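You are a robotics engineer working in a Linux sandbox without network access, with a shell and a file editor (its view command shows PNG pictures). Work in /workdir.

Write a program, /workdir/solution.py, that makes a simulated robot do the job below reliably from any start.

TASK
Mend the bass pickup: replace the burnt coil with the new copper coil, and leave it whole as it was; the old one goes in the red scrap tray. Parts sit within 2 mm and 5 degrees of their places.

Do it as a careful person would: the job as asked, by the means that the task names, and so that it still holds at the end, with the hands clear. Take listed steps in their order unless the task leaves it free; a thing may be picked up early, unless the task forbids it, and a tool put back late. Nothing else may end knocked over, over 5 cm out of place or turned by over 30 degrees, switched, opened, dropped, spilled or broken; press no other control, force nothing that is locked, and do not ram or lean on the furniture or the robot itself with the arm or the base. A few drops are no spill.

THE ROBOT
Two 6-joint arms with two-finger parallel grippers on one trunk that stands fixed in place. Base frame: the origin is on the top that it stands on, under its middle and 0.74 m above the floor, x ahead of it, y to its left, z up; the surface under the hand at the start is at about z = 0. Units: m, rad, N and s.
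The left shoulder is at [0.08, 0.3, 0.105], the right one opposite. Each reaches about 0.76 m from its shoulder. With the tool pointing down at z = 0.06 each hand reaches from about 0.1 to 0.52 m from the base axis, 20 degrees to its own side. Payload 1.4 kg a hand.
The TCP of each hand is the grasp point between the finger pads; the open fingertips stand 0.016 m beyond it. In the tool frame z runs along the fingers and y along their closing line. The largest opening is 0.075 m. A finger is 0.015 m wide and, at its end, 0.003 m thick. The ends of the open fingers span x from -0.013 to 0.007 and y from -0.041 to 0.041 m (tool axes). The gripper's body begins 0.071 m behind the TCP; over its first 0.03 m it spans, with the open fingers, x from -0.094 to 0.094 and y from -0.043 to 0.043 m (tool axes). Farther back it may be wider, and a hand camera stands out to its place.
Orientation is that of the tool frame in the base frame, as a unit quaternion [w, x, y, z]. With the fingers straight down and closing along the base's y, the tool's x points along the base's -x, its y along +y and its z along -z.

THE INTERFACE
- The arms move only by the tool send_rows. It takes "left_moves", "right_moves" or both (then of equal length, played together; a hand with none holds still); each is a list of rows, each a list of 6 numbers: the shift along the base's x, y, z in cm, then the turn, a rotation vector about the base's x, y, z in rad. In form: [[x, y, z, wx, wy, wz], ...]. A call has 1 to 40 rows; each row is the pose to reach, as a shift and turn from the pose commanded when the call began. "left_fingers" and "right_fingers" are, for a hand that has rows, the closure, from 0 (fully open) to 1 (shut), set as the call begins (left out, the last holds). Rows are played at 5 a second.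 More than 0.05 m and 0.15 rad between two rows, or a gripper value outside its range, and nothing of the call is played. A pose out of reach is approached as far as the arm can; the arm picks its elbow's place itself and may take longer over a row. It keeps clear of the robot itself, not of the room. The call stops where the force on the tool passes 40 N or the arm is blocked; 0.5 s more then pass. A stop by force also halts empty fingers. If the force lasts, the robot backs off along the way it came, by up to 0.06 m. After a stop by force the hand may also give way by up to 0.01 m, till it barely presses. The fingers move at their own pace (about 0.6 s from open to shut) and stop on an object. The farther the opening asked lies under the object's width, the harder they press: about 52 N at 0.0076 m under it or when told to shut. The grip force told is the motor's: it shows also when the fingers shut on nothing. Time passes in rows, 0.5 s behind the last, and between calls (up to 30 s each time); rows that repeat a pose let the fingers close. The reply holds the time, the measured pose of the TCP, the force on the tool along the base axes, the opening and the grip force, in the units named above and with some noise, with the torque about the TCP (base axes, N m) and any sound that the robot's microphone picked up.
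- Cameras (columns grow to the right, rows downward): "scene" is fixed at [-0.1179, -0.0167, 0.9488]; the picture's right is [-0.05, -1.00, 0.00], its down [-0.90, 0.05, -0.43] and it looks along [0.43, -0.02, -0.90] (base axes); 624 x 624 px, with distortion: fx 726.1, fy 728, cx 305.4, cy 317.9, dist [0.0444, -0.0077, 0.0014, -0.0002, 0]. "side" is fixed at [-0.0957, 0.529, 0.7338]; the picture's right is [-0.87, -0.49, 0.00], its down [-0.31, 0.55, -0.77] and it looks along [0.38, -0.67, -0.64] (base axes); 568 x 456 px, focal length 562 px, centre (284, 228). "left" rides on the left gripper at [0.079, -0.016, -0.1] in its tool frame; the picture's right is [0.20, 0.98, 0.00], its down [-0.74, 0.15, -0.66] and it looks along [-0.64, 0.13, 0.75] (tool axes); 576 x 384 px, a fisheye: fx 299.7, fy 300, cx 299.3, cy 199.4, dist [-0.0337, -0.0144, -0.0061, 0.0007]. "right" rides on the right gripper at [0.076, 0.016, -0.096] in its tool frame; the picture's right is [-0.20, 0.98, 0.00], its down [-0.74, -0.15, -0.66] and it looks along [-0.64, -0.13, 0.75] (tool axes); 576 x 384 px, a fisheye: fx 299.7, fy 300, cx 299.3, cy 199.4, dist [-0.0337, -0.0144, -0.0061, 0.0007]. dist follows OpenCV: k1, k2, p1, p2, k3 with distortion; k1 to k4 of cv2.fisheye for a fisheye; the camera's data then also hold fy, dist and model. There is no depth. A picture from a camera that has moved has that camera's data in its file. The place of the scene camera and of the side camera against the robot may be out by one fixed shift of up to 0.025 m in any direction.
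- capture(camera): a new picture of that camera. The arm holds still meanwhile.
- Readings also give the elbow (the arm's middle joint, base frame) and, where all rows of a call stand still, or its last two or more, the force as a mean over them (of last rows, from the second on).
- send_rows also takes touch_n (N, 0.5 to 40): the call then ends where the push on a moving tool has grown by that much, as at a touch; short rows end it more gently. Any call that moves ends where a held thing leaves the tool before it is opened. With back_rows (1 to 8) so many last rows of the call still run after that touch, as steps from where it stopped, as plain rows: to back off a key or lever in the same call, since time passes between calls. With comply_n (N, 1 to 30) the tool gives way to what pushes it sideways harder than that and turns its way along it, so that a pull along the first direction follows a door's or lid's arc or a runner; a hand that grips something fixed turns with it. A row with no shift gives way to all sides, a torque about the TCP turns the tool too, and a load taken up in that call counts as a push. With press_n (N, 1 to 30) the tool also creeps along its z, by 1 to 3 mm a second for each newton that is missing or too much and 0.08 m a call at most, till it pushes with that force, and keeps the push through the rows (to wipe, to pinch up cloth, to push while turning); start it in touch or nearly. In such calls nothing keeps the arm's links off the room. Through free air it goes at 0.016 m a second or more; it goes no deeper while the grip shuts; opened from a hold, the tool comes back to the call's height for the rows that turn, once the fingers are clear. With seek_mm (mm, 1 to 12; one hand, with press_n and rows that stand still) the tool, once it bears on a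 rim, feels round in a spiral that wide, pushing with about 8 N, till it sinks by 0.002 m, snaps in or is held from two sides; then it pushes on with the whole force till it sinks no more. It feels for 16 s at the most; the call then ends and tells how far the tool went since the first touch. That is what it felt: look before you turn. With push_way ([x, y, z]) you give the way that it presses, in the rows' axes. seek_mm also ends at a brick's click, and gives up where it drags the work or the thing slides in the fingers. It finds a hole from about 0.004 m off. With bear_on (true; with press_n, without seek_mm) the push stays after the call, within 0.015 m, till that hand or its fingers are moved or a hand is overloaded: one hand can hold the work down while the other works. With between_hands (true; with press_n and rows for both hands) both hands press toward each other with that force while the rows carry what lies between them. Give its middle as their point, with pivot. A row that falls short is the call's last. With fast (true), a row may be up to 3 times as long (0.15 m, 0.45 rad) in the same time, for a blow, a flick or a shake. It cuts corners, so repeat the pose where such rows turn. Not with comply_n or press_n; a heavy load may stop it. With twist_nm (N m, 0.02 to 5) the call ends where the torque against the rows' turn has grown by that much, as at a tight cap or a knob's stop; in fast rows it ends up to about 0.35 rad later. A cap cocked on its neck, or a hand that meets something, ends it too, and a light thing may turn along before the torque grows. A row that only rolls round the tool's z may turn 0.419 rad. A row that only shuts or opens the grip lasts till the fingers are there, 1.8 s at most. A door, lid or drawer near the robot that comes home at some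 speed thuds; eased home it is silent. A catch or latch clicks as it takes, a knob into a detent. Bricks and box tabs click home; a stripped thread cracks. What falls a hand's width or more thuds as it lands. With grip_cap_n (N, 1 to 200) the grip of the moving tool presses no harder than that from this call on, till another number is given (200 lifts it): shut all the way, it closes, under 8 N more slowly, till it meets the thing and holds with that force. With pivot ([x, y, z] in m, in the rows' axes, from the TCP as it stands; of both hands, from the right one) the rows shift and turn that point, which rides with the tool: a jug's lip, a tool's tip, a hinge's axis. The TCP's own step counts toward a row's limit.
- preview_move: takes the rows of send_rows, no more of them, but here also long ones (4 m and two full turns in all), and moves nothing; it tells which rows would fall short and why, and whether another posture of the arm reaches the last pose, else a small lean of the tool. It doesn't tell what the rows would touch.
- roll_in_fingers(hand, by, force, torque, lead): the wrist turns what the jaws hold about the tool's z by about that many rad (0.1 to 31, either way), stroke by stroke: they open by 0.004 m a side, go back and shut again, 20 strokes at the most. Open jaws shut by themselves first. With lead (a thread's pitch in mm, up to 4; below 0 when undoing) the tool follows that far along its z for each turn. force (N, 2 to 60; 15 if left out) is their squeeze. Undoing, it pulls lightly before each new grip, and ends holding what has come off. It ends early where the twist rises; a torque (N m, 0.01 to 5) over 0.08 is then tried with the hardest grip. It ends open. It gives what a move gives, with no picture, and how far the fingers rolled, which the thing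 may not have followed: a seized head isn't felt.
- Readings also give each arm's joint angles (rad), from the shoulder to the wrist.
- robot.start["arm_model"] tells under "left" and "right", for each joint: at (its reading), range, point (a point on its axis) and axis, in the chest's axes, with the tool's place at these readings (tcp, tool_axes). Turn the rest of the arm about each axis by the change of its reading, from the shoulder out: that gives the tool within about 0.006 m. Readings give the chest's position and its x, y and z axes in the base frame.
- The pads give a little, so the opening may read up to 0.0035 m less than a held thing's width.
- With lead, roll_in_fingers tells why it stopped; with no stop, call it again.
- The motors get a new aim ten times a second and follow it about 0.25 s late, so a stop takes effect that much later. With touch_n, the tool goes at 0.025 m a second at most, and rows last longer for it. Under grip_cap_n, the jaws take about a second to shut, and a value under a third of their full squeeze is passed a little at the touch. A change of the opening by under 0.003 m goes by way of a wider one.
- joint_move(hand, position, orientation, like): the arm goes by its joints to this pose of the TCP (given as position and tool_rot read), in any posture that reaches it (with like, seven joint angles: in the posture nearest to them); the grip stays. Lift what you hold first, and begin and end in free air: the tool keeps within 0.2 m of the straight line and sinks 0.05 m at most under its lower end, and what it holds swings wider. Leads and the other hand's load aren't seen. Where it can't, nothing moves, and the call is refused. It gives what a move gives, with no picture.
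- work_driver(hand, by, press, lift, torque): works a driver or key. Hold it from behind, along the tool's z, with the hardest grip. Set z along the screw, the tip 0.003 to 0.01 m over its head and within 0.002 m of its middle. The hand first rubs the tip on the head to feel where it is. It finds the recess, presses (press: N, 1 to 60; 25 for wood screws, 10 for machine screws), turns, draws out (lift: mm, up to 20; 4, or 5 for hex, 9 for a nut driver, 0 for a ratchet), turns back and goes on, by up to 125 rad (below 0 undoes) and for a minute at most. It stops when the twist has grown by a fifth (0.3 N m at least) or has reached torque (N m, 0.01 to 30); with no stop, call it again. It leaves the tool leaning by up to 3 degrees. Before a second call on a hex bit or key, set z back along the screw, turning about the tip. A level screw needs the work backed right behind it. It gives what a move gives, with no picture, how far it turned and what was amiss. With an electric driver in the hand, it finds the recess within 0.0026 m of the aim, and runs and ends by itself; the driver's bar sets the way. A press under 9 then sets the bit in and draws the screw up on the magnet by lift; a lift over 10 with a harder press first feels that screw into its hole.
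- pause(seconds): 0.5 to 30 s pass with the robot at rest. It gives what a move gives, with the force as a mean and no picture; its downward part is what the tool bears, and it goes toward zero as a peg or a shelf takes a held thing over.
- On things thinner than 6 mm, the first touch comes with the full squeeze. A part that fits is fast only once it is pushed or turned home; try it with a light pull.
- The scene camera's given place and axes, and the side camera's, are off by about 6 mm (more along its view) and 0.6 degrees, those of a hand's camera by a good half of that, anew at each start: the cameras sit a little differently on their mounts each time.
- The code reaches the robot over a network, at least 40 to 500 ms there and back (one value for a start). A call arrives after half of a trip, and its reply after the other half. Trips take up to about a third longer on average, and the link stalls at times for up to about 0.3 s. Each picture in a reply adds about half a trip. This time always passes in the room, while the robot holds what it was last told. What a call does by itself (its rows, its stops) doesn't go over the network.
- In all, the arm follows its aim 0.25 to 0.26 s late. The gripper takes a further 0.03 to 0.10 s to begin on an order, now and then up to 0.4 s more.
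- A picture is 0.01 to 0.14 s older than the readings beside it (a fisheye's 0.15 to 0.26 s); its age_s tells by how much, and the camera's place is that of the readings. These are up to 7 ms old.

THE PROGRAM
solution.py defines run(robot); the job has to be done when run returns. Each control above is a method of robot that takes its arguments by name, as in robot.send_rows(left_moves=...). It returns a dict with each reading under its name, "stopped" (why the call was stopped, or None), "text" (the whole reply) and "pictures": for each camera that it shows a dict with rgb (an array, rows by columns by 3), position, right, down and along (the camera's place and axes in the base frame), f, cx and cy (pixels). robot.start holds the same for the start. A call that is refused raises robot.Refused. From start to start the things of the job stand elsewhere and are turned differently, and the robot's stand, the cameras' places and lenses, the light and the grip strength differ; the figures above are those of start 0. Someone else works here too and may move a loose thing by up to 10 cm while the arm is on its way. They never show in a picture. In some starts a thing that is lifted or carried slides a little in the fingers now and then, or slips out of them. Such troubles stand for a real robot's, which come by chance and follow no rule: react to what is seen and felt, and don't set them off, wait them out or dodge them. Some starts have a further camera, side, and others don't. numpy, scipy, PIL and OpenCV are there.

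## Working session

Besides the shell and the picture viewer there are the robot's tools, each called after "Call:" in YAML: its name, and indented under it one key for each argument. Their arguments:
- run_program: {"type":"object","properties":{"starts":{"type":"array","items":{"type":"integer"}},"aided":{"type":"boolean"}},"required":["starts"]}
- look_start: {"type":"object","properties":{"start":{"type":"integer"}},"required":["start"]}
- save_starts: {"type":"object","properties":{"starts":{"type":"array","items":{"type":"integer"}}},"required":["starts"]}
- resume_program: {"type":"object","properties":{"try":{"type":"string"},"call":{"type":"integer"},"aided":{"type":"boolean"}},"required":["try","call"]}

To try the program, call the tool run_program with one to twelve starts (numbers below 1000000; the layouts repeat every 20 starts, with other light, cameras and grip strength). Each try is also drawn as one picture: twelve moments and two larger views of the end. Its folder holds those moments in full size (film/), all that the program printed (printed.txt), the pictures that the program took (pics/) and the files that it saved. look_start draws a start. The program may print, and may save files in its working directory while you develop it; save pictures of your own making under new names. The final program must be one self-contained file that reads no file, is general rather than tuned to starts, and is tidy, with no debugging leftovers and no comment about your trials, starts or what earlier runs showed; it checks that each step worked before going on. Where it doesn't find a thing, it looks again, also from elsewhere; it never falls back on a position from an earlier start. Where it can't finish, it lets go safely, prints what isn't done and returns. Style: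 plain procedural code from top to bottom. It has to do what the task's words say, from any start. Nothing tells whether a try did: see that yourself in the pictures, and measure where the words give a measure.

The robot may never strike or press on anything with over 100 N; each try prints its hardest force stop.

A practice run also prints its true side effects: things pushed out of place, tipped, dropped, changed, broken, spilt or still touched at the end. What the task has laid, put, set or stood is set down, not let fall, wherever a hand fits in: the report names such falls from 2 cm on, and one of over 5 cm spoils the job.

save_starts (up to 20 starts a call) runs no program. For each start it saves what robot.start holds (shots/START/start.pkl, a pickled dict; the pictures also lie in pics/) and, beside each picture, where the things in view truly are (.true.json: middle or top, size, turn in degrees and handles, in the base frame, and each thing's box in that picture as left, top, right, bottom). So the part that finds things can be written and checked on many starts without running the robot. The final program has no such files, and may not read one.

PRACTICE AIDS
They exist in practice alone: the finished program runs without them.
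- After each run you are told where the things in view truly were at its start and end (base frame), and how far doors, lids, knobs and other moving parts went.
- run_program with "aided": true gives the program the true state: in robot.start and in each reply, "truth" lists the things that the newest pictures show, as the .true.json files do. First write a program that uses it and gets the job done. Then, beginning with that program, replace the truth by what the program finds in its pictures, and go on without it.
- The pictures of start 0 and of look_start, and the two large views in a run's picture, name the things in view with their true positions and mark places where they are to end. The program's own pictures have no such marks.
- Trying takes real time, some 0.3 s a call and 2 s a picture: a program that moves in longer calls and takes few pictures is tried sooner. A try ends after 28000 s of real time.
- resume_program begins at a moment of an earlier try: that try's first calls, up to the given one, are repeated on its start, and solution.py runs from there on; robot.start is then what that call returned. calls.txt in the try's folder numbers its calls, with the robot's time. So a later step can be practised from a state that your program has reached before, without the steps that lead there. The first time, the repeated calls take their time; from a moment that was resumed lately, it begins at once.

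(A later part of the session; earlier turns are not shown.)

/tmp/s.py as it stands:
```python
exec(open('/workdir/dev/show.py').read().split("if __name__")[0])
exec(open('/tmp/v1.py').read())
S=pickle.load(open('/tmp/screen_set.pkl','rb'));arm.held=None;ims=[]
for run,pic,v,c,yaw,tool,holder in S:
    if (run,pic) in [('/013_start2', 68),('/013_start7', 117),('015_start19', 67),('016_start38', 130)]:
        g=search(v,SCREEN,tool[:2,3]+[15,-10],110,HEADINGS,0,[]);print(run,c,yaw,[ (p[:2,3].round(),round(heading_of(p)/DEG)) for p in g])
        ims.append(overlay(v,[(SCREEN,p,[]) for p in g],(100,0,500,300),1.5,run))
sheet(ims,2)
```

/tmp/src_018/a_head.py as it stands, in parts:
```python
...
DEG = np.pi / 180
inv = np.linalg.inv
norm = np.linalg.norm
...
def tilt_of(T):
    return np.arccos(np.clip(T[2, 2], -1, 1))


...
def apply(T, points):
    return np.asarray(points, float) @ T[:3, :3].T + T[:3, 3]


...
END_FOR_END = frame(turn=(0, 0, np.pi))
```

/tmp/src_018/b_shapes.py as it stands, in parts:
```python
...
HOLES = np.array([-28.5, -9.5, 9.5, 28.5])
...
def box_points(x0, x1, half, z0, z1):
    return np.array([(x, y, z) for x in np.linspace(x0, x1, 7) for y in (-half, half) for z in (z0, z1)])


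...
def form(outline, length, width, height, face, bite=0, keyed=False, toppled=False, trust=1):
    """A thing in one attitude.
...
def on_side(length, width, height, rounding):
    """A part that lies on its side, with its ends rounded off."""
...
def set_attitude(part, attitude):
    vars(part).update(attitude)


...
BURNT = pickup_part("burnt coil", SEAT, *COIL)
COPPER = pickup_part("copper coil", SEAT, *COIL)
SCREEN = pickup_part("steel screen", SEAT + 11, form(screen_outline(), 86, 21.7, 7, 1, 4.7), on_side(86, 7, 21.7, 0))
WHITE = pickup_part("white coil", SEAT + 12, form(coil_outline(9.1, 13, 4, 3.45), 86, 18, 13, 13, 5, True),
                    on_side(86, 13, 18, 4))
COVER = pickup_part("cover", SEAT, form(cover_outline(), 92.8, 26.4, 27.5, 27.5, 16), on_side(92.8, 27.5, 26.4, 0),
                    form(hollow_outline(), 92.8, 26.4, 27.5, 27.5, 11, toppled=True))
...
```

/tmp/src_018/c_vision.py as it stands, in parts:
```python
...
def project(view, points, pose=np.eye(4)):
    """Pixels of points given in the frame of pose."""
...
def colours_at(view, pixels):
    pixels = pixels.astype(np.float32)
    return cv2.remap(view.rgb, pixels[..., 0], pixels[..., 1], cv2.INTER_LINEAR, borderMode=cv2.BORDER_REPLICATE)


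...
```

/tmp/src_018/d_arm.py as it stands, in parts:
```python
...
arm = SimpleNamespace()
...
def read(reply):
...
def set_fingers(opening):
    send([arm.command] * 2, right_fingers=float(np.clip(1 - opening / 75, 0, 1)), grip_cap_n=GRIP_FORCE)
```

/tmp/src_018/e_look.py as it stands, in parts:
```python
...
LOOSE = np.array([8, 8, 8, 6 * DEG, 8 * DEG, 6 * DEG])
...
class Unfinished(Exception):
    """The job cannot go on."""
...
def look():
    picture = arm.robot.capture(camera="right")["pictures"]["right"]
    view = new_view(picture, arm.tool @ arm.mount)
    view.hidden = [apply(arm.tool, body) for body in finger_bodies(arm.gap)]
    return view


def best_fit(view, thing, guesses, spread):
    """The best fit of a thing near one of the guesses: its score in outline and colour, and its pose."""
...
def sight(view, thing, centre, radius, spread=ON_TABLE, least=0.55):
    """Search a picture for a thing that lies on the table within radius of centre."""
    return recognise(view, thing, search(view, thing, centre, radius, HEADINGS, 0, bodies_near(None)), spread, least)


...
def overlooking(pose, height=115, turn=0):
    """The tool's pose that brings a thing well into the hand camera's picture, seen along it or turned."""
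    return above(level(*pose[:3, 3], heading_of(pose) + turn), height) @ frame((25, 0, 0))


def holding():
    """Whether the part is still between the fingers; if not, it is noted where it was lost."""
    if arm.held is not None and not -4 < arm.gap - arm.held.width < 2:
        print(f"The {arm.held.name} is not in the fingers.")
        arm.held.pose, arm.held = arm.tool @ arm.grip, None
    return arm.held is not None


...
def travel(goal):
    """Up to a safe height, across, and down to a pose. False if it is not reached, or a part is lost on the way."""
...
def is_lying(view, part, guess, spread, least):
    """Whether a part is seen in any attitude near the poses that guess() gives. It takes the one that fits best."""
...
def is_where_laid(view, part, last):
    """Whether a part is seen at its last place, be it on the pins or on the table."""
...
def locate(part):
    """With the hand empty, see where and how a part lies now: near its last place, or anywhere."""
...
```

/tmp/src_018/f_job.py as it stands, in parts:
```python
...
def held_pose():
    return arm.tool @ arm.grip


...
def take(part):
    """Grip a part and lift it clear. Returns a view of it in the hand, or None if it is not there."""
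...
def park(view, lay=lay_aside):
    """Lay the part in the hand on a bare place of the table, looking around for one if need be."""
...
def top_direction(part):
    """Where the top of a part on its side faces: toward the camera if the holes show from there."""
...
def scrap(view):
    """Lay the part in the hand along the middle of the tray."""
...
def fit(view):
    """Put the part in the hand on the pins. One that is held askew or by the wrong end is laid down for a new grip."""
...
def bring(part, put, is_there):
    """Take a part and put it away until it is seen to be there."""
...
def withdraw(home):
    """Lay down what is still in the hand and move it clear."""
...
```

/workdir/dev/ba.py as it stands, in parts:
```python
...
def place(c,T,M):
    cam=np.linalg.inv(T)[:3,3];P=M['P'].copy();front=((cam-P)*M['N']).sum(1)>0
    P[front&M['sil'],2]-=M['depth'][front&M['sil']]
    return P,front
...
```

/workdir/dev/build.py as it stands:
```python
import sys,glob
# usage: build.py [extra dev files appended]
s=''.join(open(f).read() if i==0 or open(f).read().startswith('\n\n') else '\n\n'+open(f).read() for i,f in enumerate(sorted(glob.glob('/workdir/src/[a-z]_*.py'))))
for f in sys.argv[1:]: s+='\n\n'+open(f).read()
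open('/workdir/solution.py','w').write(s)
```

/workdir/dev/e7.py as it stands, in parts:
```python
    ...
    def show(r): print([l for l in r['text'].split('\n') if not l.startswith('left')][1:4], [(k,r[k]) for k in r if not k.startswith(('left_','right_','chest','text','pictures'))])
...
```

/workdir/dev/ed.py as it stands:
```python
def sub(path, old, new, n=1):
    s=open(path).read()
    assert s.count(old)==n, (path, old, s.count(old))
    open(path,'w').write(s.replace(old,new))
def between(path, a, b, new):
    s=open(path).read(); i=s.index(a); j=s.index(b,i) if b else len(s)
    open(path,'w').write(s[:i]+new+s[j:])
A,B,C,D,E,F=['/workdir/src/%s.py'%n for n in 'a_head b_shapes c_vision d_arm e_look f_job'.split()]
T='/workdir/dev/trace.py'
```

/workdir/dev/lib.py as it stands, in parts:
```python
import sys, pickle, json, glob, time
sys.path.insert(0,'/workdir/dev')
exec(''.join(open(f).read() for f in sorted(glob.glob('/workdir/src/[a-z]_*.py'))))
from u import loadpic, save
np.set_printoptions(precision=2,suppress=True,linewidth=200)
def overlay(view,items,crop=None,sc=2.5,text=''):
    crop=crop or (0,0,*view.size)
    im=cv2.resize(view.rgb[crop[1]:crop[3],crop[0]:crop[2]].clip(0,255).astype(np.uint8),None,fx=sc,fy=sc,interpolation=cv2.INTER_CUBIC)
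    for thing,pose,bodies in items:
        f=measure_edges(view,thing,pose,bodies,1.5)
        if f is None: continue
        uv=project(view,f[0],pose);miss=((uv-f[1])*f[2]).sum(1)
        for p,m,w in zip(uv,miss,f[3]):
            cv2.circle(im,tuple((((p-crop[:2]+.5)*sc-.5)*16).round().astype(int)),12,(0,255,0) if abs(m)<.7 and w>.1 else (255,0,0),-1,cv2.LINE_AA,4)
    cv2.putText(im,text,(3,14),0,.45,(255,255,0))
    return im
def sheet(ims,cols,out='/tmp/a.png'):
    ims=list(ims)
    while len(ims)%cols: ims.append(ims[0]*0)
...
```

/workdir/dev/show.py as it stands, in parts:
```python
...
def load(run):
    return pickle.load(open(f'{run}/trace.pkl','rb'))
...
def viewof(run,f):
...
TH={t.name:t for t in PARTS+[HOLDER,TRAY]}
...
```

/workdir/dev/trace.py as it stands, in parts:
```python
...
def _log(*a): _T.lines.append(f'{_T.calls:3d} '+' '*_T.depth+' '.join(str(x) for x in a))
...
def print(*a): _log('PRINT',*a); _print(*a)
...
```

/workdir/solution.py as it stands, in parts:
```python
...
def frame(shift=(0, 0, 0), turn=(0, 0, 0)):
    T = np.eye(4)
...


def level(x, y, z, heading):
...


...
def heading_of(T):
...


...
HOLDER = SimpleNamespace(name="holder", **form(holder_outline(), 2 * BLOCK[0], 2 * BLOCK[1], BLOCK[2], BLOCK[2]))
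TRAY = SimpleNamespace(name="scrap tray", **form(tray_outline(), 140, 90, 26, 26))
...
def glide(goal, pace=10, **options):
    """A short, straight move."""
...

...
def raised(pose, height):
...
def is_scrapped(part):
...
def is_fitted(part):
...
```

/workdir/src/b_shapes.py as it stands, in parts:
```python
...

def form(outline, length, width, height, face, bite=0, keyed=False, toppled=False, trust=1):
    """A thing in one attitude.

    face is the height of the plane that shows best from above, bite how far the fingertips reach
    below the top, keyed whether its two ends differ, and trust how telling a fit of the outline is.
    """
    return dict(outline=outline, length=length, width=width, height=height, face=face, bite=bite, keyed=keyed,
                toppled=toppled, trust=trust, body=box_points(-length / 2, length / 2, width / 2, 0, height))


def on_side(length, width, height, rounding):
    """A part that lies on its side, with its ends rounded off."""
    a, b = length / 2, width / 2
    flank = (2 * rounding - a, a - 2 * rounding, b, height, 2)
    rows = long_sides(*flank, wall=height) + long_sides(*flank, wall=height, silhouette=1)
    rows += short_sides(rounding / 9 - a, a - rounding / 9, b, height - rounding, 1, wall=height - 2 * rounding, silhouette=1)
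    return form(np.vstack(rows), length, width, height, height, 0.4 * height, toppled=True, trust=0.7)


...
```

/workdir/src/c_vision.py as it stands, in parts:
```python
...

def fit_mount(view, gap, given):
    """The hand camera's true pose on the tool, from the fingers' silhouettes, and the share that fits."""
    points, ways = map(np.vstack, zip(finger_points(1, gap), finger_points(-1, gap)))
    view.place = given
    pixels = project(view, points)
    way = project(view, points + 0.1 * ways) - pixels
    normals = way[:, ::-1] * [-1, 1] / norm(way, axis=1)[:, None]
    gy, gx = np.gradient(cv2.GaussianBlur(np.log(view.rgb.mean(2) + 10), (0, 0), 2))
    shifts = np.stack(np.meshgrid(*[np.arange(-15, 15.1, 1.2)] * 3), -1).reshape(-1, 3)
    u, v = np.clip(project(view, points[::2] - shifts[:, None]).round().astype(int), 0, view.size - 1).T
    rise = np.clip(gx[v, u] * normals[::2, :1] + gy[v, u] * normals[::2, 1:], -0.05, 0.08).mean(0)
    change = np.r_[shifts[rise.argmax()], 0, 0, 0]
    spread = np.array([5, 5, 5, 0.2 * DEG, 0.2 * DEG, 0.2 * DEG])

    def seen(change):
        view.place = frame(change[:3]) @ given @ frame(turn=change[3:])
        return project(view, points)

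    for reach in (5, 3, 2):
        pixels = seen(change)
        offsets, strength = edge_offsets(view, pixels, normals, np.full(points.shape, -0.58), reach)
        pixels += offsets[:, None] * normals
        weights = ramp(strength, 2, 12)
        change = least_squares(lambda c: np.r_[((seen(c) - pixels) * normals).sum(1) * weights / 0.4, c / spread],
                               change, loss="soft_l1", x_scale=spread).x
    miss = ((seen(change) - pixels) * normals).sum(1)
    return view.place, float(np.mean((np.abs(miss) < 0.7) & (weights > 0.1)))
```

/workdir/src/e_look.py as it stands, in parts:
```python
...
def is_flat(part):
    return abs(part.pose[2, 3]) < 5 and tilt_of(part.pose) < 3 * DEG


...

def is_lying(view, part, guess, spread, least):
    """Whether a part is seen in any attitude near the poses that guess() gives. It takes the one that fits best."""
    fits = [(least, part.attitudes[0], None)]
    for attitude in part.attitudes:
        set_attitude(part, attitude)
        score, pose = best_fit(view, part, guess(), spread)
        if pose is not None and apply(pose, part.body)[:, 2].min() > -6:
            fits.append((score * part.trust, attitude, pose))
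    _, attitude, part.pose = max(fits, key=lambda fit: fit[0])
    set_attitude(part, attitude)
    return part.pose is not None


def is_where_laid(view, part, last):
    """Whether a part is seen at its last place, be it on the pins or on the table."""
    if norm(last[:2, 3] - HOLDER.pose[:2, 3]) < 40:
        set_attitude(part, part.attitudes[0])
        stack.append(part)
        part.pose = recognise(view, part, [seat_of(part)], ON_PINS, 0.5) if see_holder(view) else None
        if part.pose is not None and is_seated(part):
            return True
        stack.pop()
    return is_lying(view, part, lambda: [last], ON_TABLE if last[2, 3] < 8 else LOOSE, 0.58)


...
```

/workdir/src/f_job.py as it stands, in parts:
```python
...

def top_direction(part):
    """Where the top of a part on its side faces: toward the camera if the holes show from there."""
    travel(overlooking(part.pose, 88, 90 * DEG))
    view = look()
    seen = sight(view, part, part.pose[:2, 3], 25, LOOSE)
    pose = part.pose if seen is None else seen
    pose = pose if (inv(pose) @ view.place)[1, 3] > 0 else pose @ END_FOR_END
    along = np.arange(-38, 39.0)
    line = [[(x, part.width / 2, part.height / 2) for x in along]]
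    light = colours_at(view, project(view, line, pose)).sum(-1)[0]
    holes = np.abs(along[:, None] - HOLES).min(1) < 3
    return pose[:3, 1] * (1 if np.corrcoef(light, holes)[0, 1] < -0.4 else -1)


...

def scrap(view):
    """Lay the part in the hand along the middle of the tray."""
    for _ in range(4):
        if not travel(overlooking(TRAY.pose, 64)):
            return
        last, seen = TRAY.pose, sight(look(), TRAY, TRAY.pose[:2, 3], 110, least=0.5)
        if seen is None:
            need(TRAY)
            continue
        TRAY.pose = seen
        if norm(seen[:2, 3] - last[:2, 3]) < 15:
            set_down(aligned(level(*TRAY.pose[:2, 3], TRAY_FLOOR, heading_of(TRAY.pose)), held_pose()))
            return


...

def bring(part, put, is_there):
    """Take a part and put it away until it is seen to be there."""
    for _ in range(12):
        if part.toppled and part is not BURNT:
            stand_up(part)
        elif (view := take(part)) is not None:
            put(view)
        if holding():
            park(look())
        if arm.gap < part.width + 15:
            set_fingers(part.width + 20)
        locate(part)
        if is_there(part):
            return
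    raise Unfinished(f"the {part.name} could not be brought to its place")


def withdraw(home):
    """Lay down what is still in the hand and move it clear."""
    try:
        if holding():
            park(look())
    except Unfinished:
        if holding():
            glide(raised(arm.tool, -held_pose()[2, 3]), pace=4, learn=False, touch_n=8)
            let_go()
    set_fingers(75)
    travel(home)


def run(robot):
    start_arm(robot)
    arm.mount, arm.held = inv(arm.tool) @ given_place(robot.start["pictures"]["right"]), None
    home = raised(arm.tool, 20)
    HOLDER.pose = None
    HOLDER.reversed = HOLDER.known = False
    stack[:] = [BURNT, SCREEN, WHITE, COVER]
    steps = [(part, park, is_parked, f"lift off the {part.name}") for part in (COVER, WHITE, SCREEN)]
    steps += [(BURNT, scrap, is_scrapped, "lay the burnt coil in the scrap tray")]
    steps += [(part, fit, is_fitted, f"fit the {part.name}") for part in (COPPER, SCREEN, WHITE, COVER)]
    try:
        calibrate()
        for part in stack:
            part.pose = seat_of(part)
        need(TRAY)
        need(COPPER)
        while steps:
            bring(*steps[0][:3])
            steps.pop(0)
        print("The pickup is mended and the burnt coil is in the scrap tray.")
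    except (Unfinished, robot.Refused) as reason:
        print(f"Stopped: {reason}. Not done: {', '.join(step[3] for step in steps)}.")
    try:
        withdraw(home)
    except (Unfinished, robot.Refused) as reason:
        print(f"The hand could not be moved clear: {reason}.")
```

```bash
cd /workdir && RAW=1 python3 dev/show.py 018_start23 1 3 160,60,440,220 164 && cp /tmp/a.png /tmp/a1.png && RAW=1 python3 dev/show.py 018_start48 1 3 160,60,440,220 158 && python3 -c "
import cv2,numpy as np
cv2.imwrite('/tmp/a.png',np.vstack([cv2.imread('/tmp/a1.png'),cv2.imread('/tmp/a.png')]))"; grep -h "pic 164" runs/018_start23/trace.txt; grep -h "pic 158" runs/018_start48/trace.txt
```

```text
164    see white coil* pic 164 (419.1 -195.5 2.1 h88.1 t1.9) 89/100 88/100 84/94  true [416, -198, 9] -90.0 90
158    see white coil* pic 158 (422.6 -227.8 1.8 h77.3 t2.0) 86/100 86/100 90/94  true [435, -220, 9] -101.0 90
```

View /tmp/a.png

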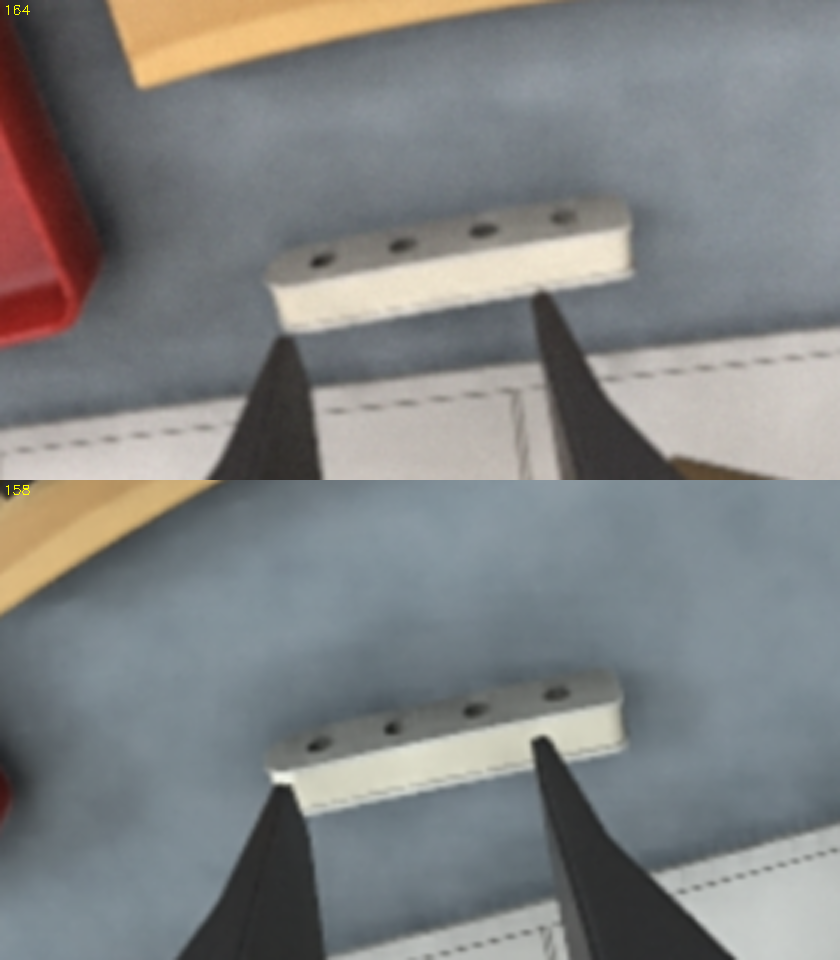

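```bash
cd /workdir && cat > dev/topdir.py <<'E'
exec(open('/workdir/dev/show.py').read().split("if __name__")[0])
import re
CASES=[]
for run in sorted(glob.glob('/workdir/runs/01[4-9]_*')):
    L=open(run+'/trace.txt').read().split('\n');F=None
    for i,l in enumerate(L):
        if '> top_direction '+sys.argv[1] in l:
            F=F or load(run)
            for m in L[i:i+6]:
                if '< top_direction' in m:
                    n=int(m.split()[0]);f=[f for f in F if f['pic'][0]==n]
                    if f and f[-1]['toppled']==1 and f[-1]['pose'] is not None: CASES.append((run,n,f[-1],np.array([float(x) for x in re.findall(r'-?\d+\.\d*',m.split('top_direction')[1])])))
                    break
if __name__=='__main__':
    ims=[]
    for run,n,f,top in CASES[-16:]:
        v=viewof(run,f);c=project(v,[[0,0,13]],f['pose'])[0].astype(int)
        ims.append(overlay(v,[],(c[0]-90,c[1]-55,c[0]+90,c[1]+55),1.7,f"{run[-11:]} {n} {'TOP' if top@(v.place[:3,3]-f['pose'][:3,3])>0 else 'bottom'}"))
    print(len(CASES));sheet([cv2.resize(i,(306,187)) for i in ims],4)
E
python3 dev/topdir.py cover
```

```text
23
```

View /tmp/a.png

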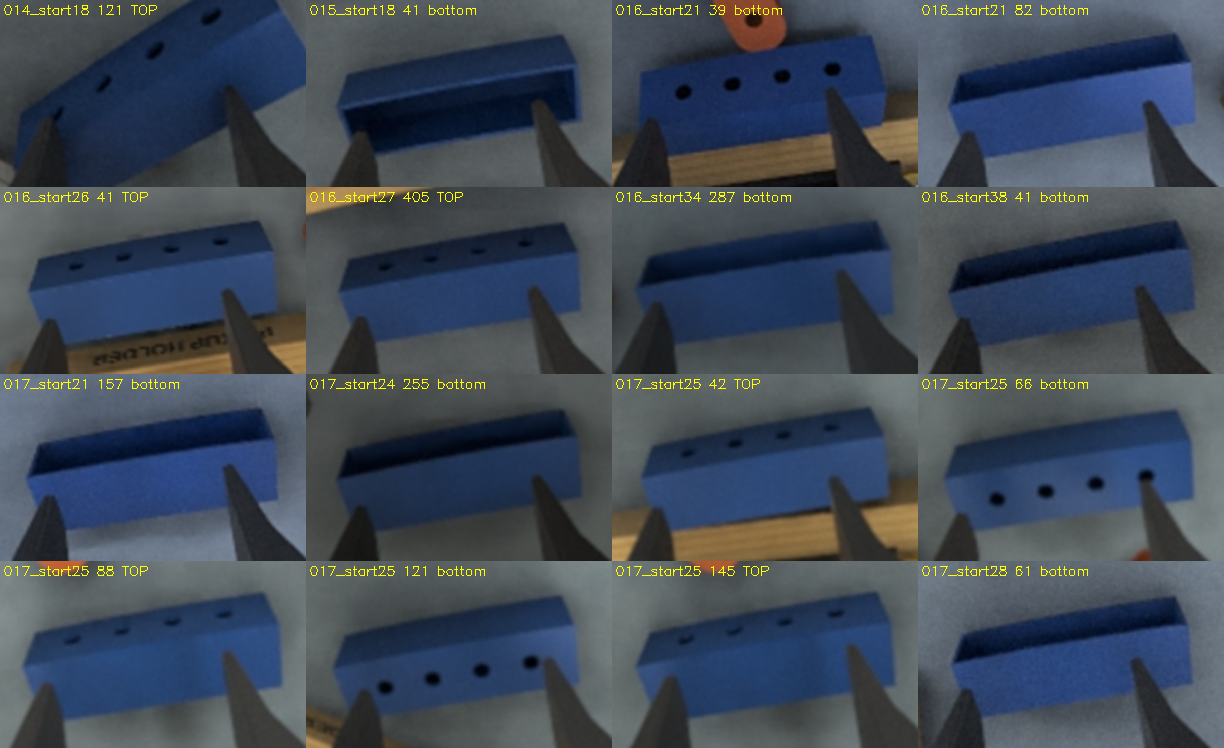

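```bash
cd /workdir && cat > dev/holes_eval.py <<'E'
exec(open('/workdir/dev/show.py').read().split("if __name__")[0])
from collections import defaultdict
def hole_match(view, pose, lines):
    along = np.arange(-38, 39.0)
    points = [[(x + shift, y, z) for x in along] for shift in np.arange(-6, 7, 2) for y, z in lines]
    light = colours_at(view, project(view, points, pose)).sum(-1)
    return -np.corrcoef(np.abs(along[:, None] - HOLES).min(1) < 3, light)[0, 1:].min()
R=defaultdict(list)
for run in sorted(glob.glob('/workdir/runs/01[5-8]_*')):
    seen=set()
    for f in load(run):
        if f['toppled']!=1 or f['pose'] is None or f['held']==f['thing'] or f['pic'][1]!='right' or (f['pic'][0],f['thing']) in seen: continue
        key={'white coil':'white','steel screen':'screen'}.get(f['thing'],f['thing'])
        t=[t for t in f['truth'] or [] if key in t['name'] and 'centre' in t]
        if not t or norm(np.array(t[0]['centre'][:2])*1000-f['pose'][:2,3])>25: continue
        tl=t[0]['tilt'];lab='up' if tl<5 or tl>175 else 'side' if abs(tl-90)<5 else None
        if not lab: continue
        seen.add((f['pic'][0],f['thing']))
        p=TH[f['thing']];set_attitude(p,p.attitudes[1])
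        R[f['thing'],lab].append(hole_match(viewof(run,f),f['pose'],[(y,p.face) for y in (-6,-3,0,3,6)]))
for k,r in sorted(R.items()): print(k,len(r),np.percentile(r,[0,5,15,50,85,95,100]))
sys.argv[1:]=['cover'];__name__='x';exec(open('/workdir/dev/topdir.py').read().split('\n',1)[1])
p=COVER;set_attitude(p,p.attitudes[1])
for run,n,f,top in CASES[-16:]:
    v=viewof(run,f);pose=f['pose'];pose = pose if (inv(pose) @ v.place)[1, 3] > 0 else pose @ END_FOR_END
    print(run[-11:],n,'%.2f'%hole_match(v,pose,[(p.width/2,p.height/2+z) for z in (-3,0,3)]),end=' | ')
E
python3 dev/holes_eval.py
```

```text
('burnt coil', 'up') 21 [0.57 0.58 0.58 0.63 0.69 0.7  0.75]
('copper coil', 'up') 32 [0.15 0.22 0.38 0.69 0.77 0.84 0.91]
('cover', 'side') 33 [0.04 0.06 0.08 0.14 0.39 0.43 0.45]
('cover', 'up') 45 [0.1  0.18 0.19 0.84 0.93 0.94 0.96]
('steel screen', 'side') 29 [0.11 0.11 0.13 0.19 0.3  0.36 0.41]
('steel screen', 'up') 59 [0.1  0.11 0.14 0.26 0.55 0.61 0.86]
('white coil', 'side') 9 [0.04 0.05 0.05 0.1  0.16 0.23 0.28]
('white coil', 'up') 31 [0.27 0.31 0.48 0.83 0.88 0.91 0.93]
014_start18 121 0.87 | 015_start18 41 0.29 | 016_start21 39 0.40 | 016_start21 82 0.01 | 016_start26 41 0.95 | 016_start27 405 0.89 | 016_start34 287 0.03 | 016_start38 41 0.13 | 017_start21 157 0.11 | 017_start24 255 0.12 | 017_start25 42 0.92 | 017_start25 66 0.04 | 017_start25 88 0.94 | 017_start25 121 0.10 | 017_start25 145 0.94 | 017_start28 61 0.11 | 
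```

```bash
cd /workdir && cat > dev/moved.py <<'E'
import pickle,sys,glob,numpy as np
for run in sorted(glob.glob('/workdir/runs/'+sys.argv[1]+'*')):
    try: F=pickle.load(open(run+'/trace.pkl','rb'))
    except Exception: continue
    L=[l.split() for l in open(run+'/trace.txt') if '> bring' in l]
    last={}
    for f in F:
        cur=[' '.join(l[3:5]) for l in L if int(l[0])<f['pic'][0]];cur=cur[-1] if cur else ''
        for t in f['truth'] or []:
            for k in ('copper','screen','white','cover','burnt','red scrap'):
                if k in t['name'] and 'centre' in t:
                    c=np.array(t['centre'])*1000
                    if k in last and np.linalg.norm(c-last[k][0])>12 and c[2]<16 and last[k][0][2]<16 and (k not in cur or last[k][1]!=cur): print(run[-11:],k,'pic',f['pic'][0],last[k][0].round(),'->',c.round(),'during',cur)
                    last[k]=(c,cur)
E
python3 dev/moved.py 01
```

```text
015_start12 screen pic 112 [151.  56.   4.] -> [101.  70.   4.] during steel screen
015_start15 cover pic 86 [197. -91.  14.] -> [183. -90.  14.] during steel screen
/015_start9 white pic 73 [ 348. -121.    7.] -> [ 366. -179.    7.] during burnt coil
016_start21 cover pic 202 [ 371. -213.   14.] -> [ 374. -237.   14.] during steel screen
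016_start21 cover pic 219 [ 376. -236.   14.] -> [ 388. -251.   14.] during steel screen
016_start21 cover pic 342 [ 394. -252.   14.] -> [ 407. -268.   14.] during steel screen
016_start27 white pic 193 [ 187. -138.    7.] -> [ 171. -140.    7.] during copper coil
016_start27 white pic 210 [ 171. -140.    7.] -> [ 161. -111.    7.] during copper coil
017_start21 white pic 347 [ 371. -112.    7.] -> [ 391. -111.    7.] during steel screen
017_start43 cover pic 54 [ 216. -131.   14.] -> [ 141. -126.   14.] during white coil
017_start43 screen pic 184 [ 404. -170.    4.] -> [ 388. -110.    4.] during steel screen
```

```bash
cd /workdir && python3 - <<'E'
exec(open('dev/ed.py').read())
between(B,'def form(','def on_side(','''def form(outline, length, width, height, face, bite=0, keyed=False, toppled=False, sideways=False):
    """A thing in one attitude.

    face is the height of the plane that shows best from above, bite how far the fingertips reach
    below the top, and keyed whether its two ends differ.
    """
    return dict(outline=outline, length=length, width=width, height=height, face=face, bite=bite, keyed=keyed,
                toppled=toppled, sideways=sideways, body=box_points(-length / 2, length / 2, width / 2, 0, height))


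''')
sub(B,"toppled=True, trust=0.7)","toppled=True, sideways=True)")
sub(C,'def fit_mount(','''def shows_holes(view, pose, lines):
    """Whether a part's row of dark holes is seen along one of the lines (y, z) in the frame of pose."""
    along = np.arange(-38, 39.0)
    points = [[(x + shift, y, z) for x in along] for shift in range(-6, 7, 2) for y, z in lines]
    light = colours_at(view, project(view, points, pose)).sum(-1)
    return (np.corrcoef(np.abs(along[:, None] - HOLES).min(1) < 3, light)[0, 1:] < -0.55).any()


def fit_mount(''')
between(E,'def is_lying(','def is_where_laid(','''def is_lying(view, part, guess, spread, least):
    """Whether a part is seen in any attitude near the poses that guess() gives. It takes the one that fits best.

    The plain outline of a part on its side fits many things, so it counts for less.
    """
    fits = [(least, part.attitudes[0], None)]
    for attitude in part.attitudes:
        set_attitude(part, attitude)
        score, pose = best_fit(view, part, guess(), spread)
        if pose is None or apply(pose, part.body)[:, 2].min() < -6:
            continue
        if not part.sideways:
            fits.append((score, attitude, pose))
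        elif not shows_holes(view, pose, [(y, part.face) for y in range(-6, 7, 3)]):
            fits.append((0.7 * score, attitude, pose))
    _, attitude, part.pose = max(fits, key=lambda fit: fit[0])
    set_attitude(part, attitude)
    return part.pose is not None


''')
sub(E,"abs(part.pose[2, 3]) < 5 and tilt_of(part.pose) < 3 * DEG","abs(part.pose[2, 3]) < 7 and tilt_of(part.pose) < 3 * DEG")
between(F,'def top_direction(','def scrap(','''def top_direction(part, origin):
    """Where the top of a toppled part faces: the cover shows it by its holes, the others fell away from origin."""
    if part is not COVER:
        return part.pose[:3, 3] - origin
    travel(overlooking(part.pose, 88, 90 * DEG))
    view = look()
    seen = sight(view, part, part.pose[:2, 3], 25, LOOSE)
    pose = part.pose if seen is None else seen
    pose = pose if (inv(pose) @ view.place)[1, 3] > 0 else pose @ END_FOR_END
    near_side = [(part.width / 2, part.height / 2 + z) for z in (-3, 0, 3)]
    return pose[:3, 1] * (1 if shows_holes(view, pose, near_side) else -1)


def stand_up(part, origin):
    top = top_direction(part, origin)
    across = part.pose[:3, 1] * np.sign(part.pose[:3, 1] @ top)
    view = take(part)
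    if view is not None:
        if held_pose()[:3, 1] @ across < 0:
            arm.grip = arm.grip @ END_FOR_END
        park(view, roll_upright)


''')
between(F,'def bring(','def withdraw(','''def bring(part, put, is_there):
    """Take a part and put it away until it is seen to be there."""
    origin = part.pose[:3, 3]
    for _ in range(12):
        if part.toppled and part is not BURNT:
            stand_up(part, origin)
        elif not is_there(part):
            origin = part.pose[:3, 3]
            view = take(part)
            if view is not None:
                put(view)
        if holding():
            park(look())
        if arm.gap < part.width + 15:
            set_fingers(part.width + 20)
        locate(part)
        if is_there(part):
            return
    raise Unfinished(f"the {part.name} could not be brought to its place")


''')
sub(F,'''for part in (COPPER, SCREEN, WHITE, COVER)]
''','''for part in (COPPER, SCREEN, WHITE, COVER)]
    steps += [(BURNT, scrap, is_scrapped, "see that the burnt coil is still in the tray")]
''')
E
grep -n "trust" src/*.py dev/*.py | cut -c1-120
```

```text
(no output)
```

```bash
cd /workdir && python3 - <<'E'
exec(open('dev/ed.py').read())
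between(F,'def is_scrapped(','def is_fitted(','''def is_scrapped(part):
    corners = apply(inv(TRAY.pose) @ part.pose, part.body)
    return (np.abs(corners[:, :2]) < [TRAY.length / 2, TRAY.width / 2]).all() and corners[:, 2].min() < TRAY.height / 2


''')
E
cat > dev/inject.py <<'E'
# dev only: own drops to test recoveries. _PLAN(robot) -> {part name: [travel number with that part, place, turn, error of the noted place]}
_travel0=travel
_DROPS={}
def _drop(part,rel,turn,err):
    """carry the held part to a pose relative to the holder and open the fingers"""
    ends=END_FOR_END if arm.grip[0,0]<0 else np.eye(4)
    goal=HOLDER.pose@frame(rel)@frame(turn=(0,0,turn[2]*DEG))@frame(turn=(turn[0]*DEG,0,0))@ends
    _log('INJECT',part.name,np.round(rel),np.round(turn))
    _travel0(goal@inv(arm.grip))
    p=held_pose()
    set_fingers(60); glide(raised(arm.tool,25)); set_fingers(0)
    part.pose,arm.held=level(*(p[:3,3]+[*err,0]),heading_of(p)),None
def travel(goal):
    d=_DROPS.get(arm.held.name) if arm.held is not None and not arm.held.toppled else None
    if d:
        d[0]-=1
        if d[0]==0: _drop(arm.held,*d[1:]); return False
    return _travel0(goal)
_run1=run
def run(robot):
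    _DROPS.update(_PLAN(robot))
    _run1(robot)

E
cat > dev/plan.py <<'E'
def _PLAN(robot):
    rng=np.random.default_rng(int(robot.start['pictures']['scene']['rgb'][::40,::40].sum()))
    plan={}
    for name in rng.permutation(['cover','white coil','steel screen','copper coil','burnt coil'])[:2]:
        y=rng.choice([-1,1])*rng.uniform(30,110)
        plan[name]=[1 if name in('copper coil','burnt coil') else rng.integers(1,3),(rng.uniform(-40,40),y,np.clip(84-abs(y),42,59)),(rng.uniform(-35,35),0,rng.uniform(-15,15)),rng.uniform(-60,60,2)]
    return plan
E
python3 dev/build.py dev/trace.py dev/inject.py dev/plan.py && python3 -c "import ast;ast.parse(open('solution.py').read())"
```

```text
(no output)
```

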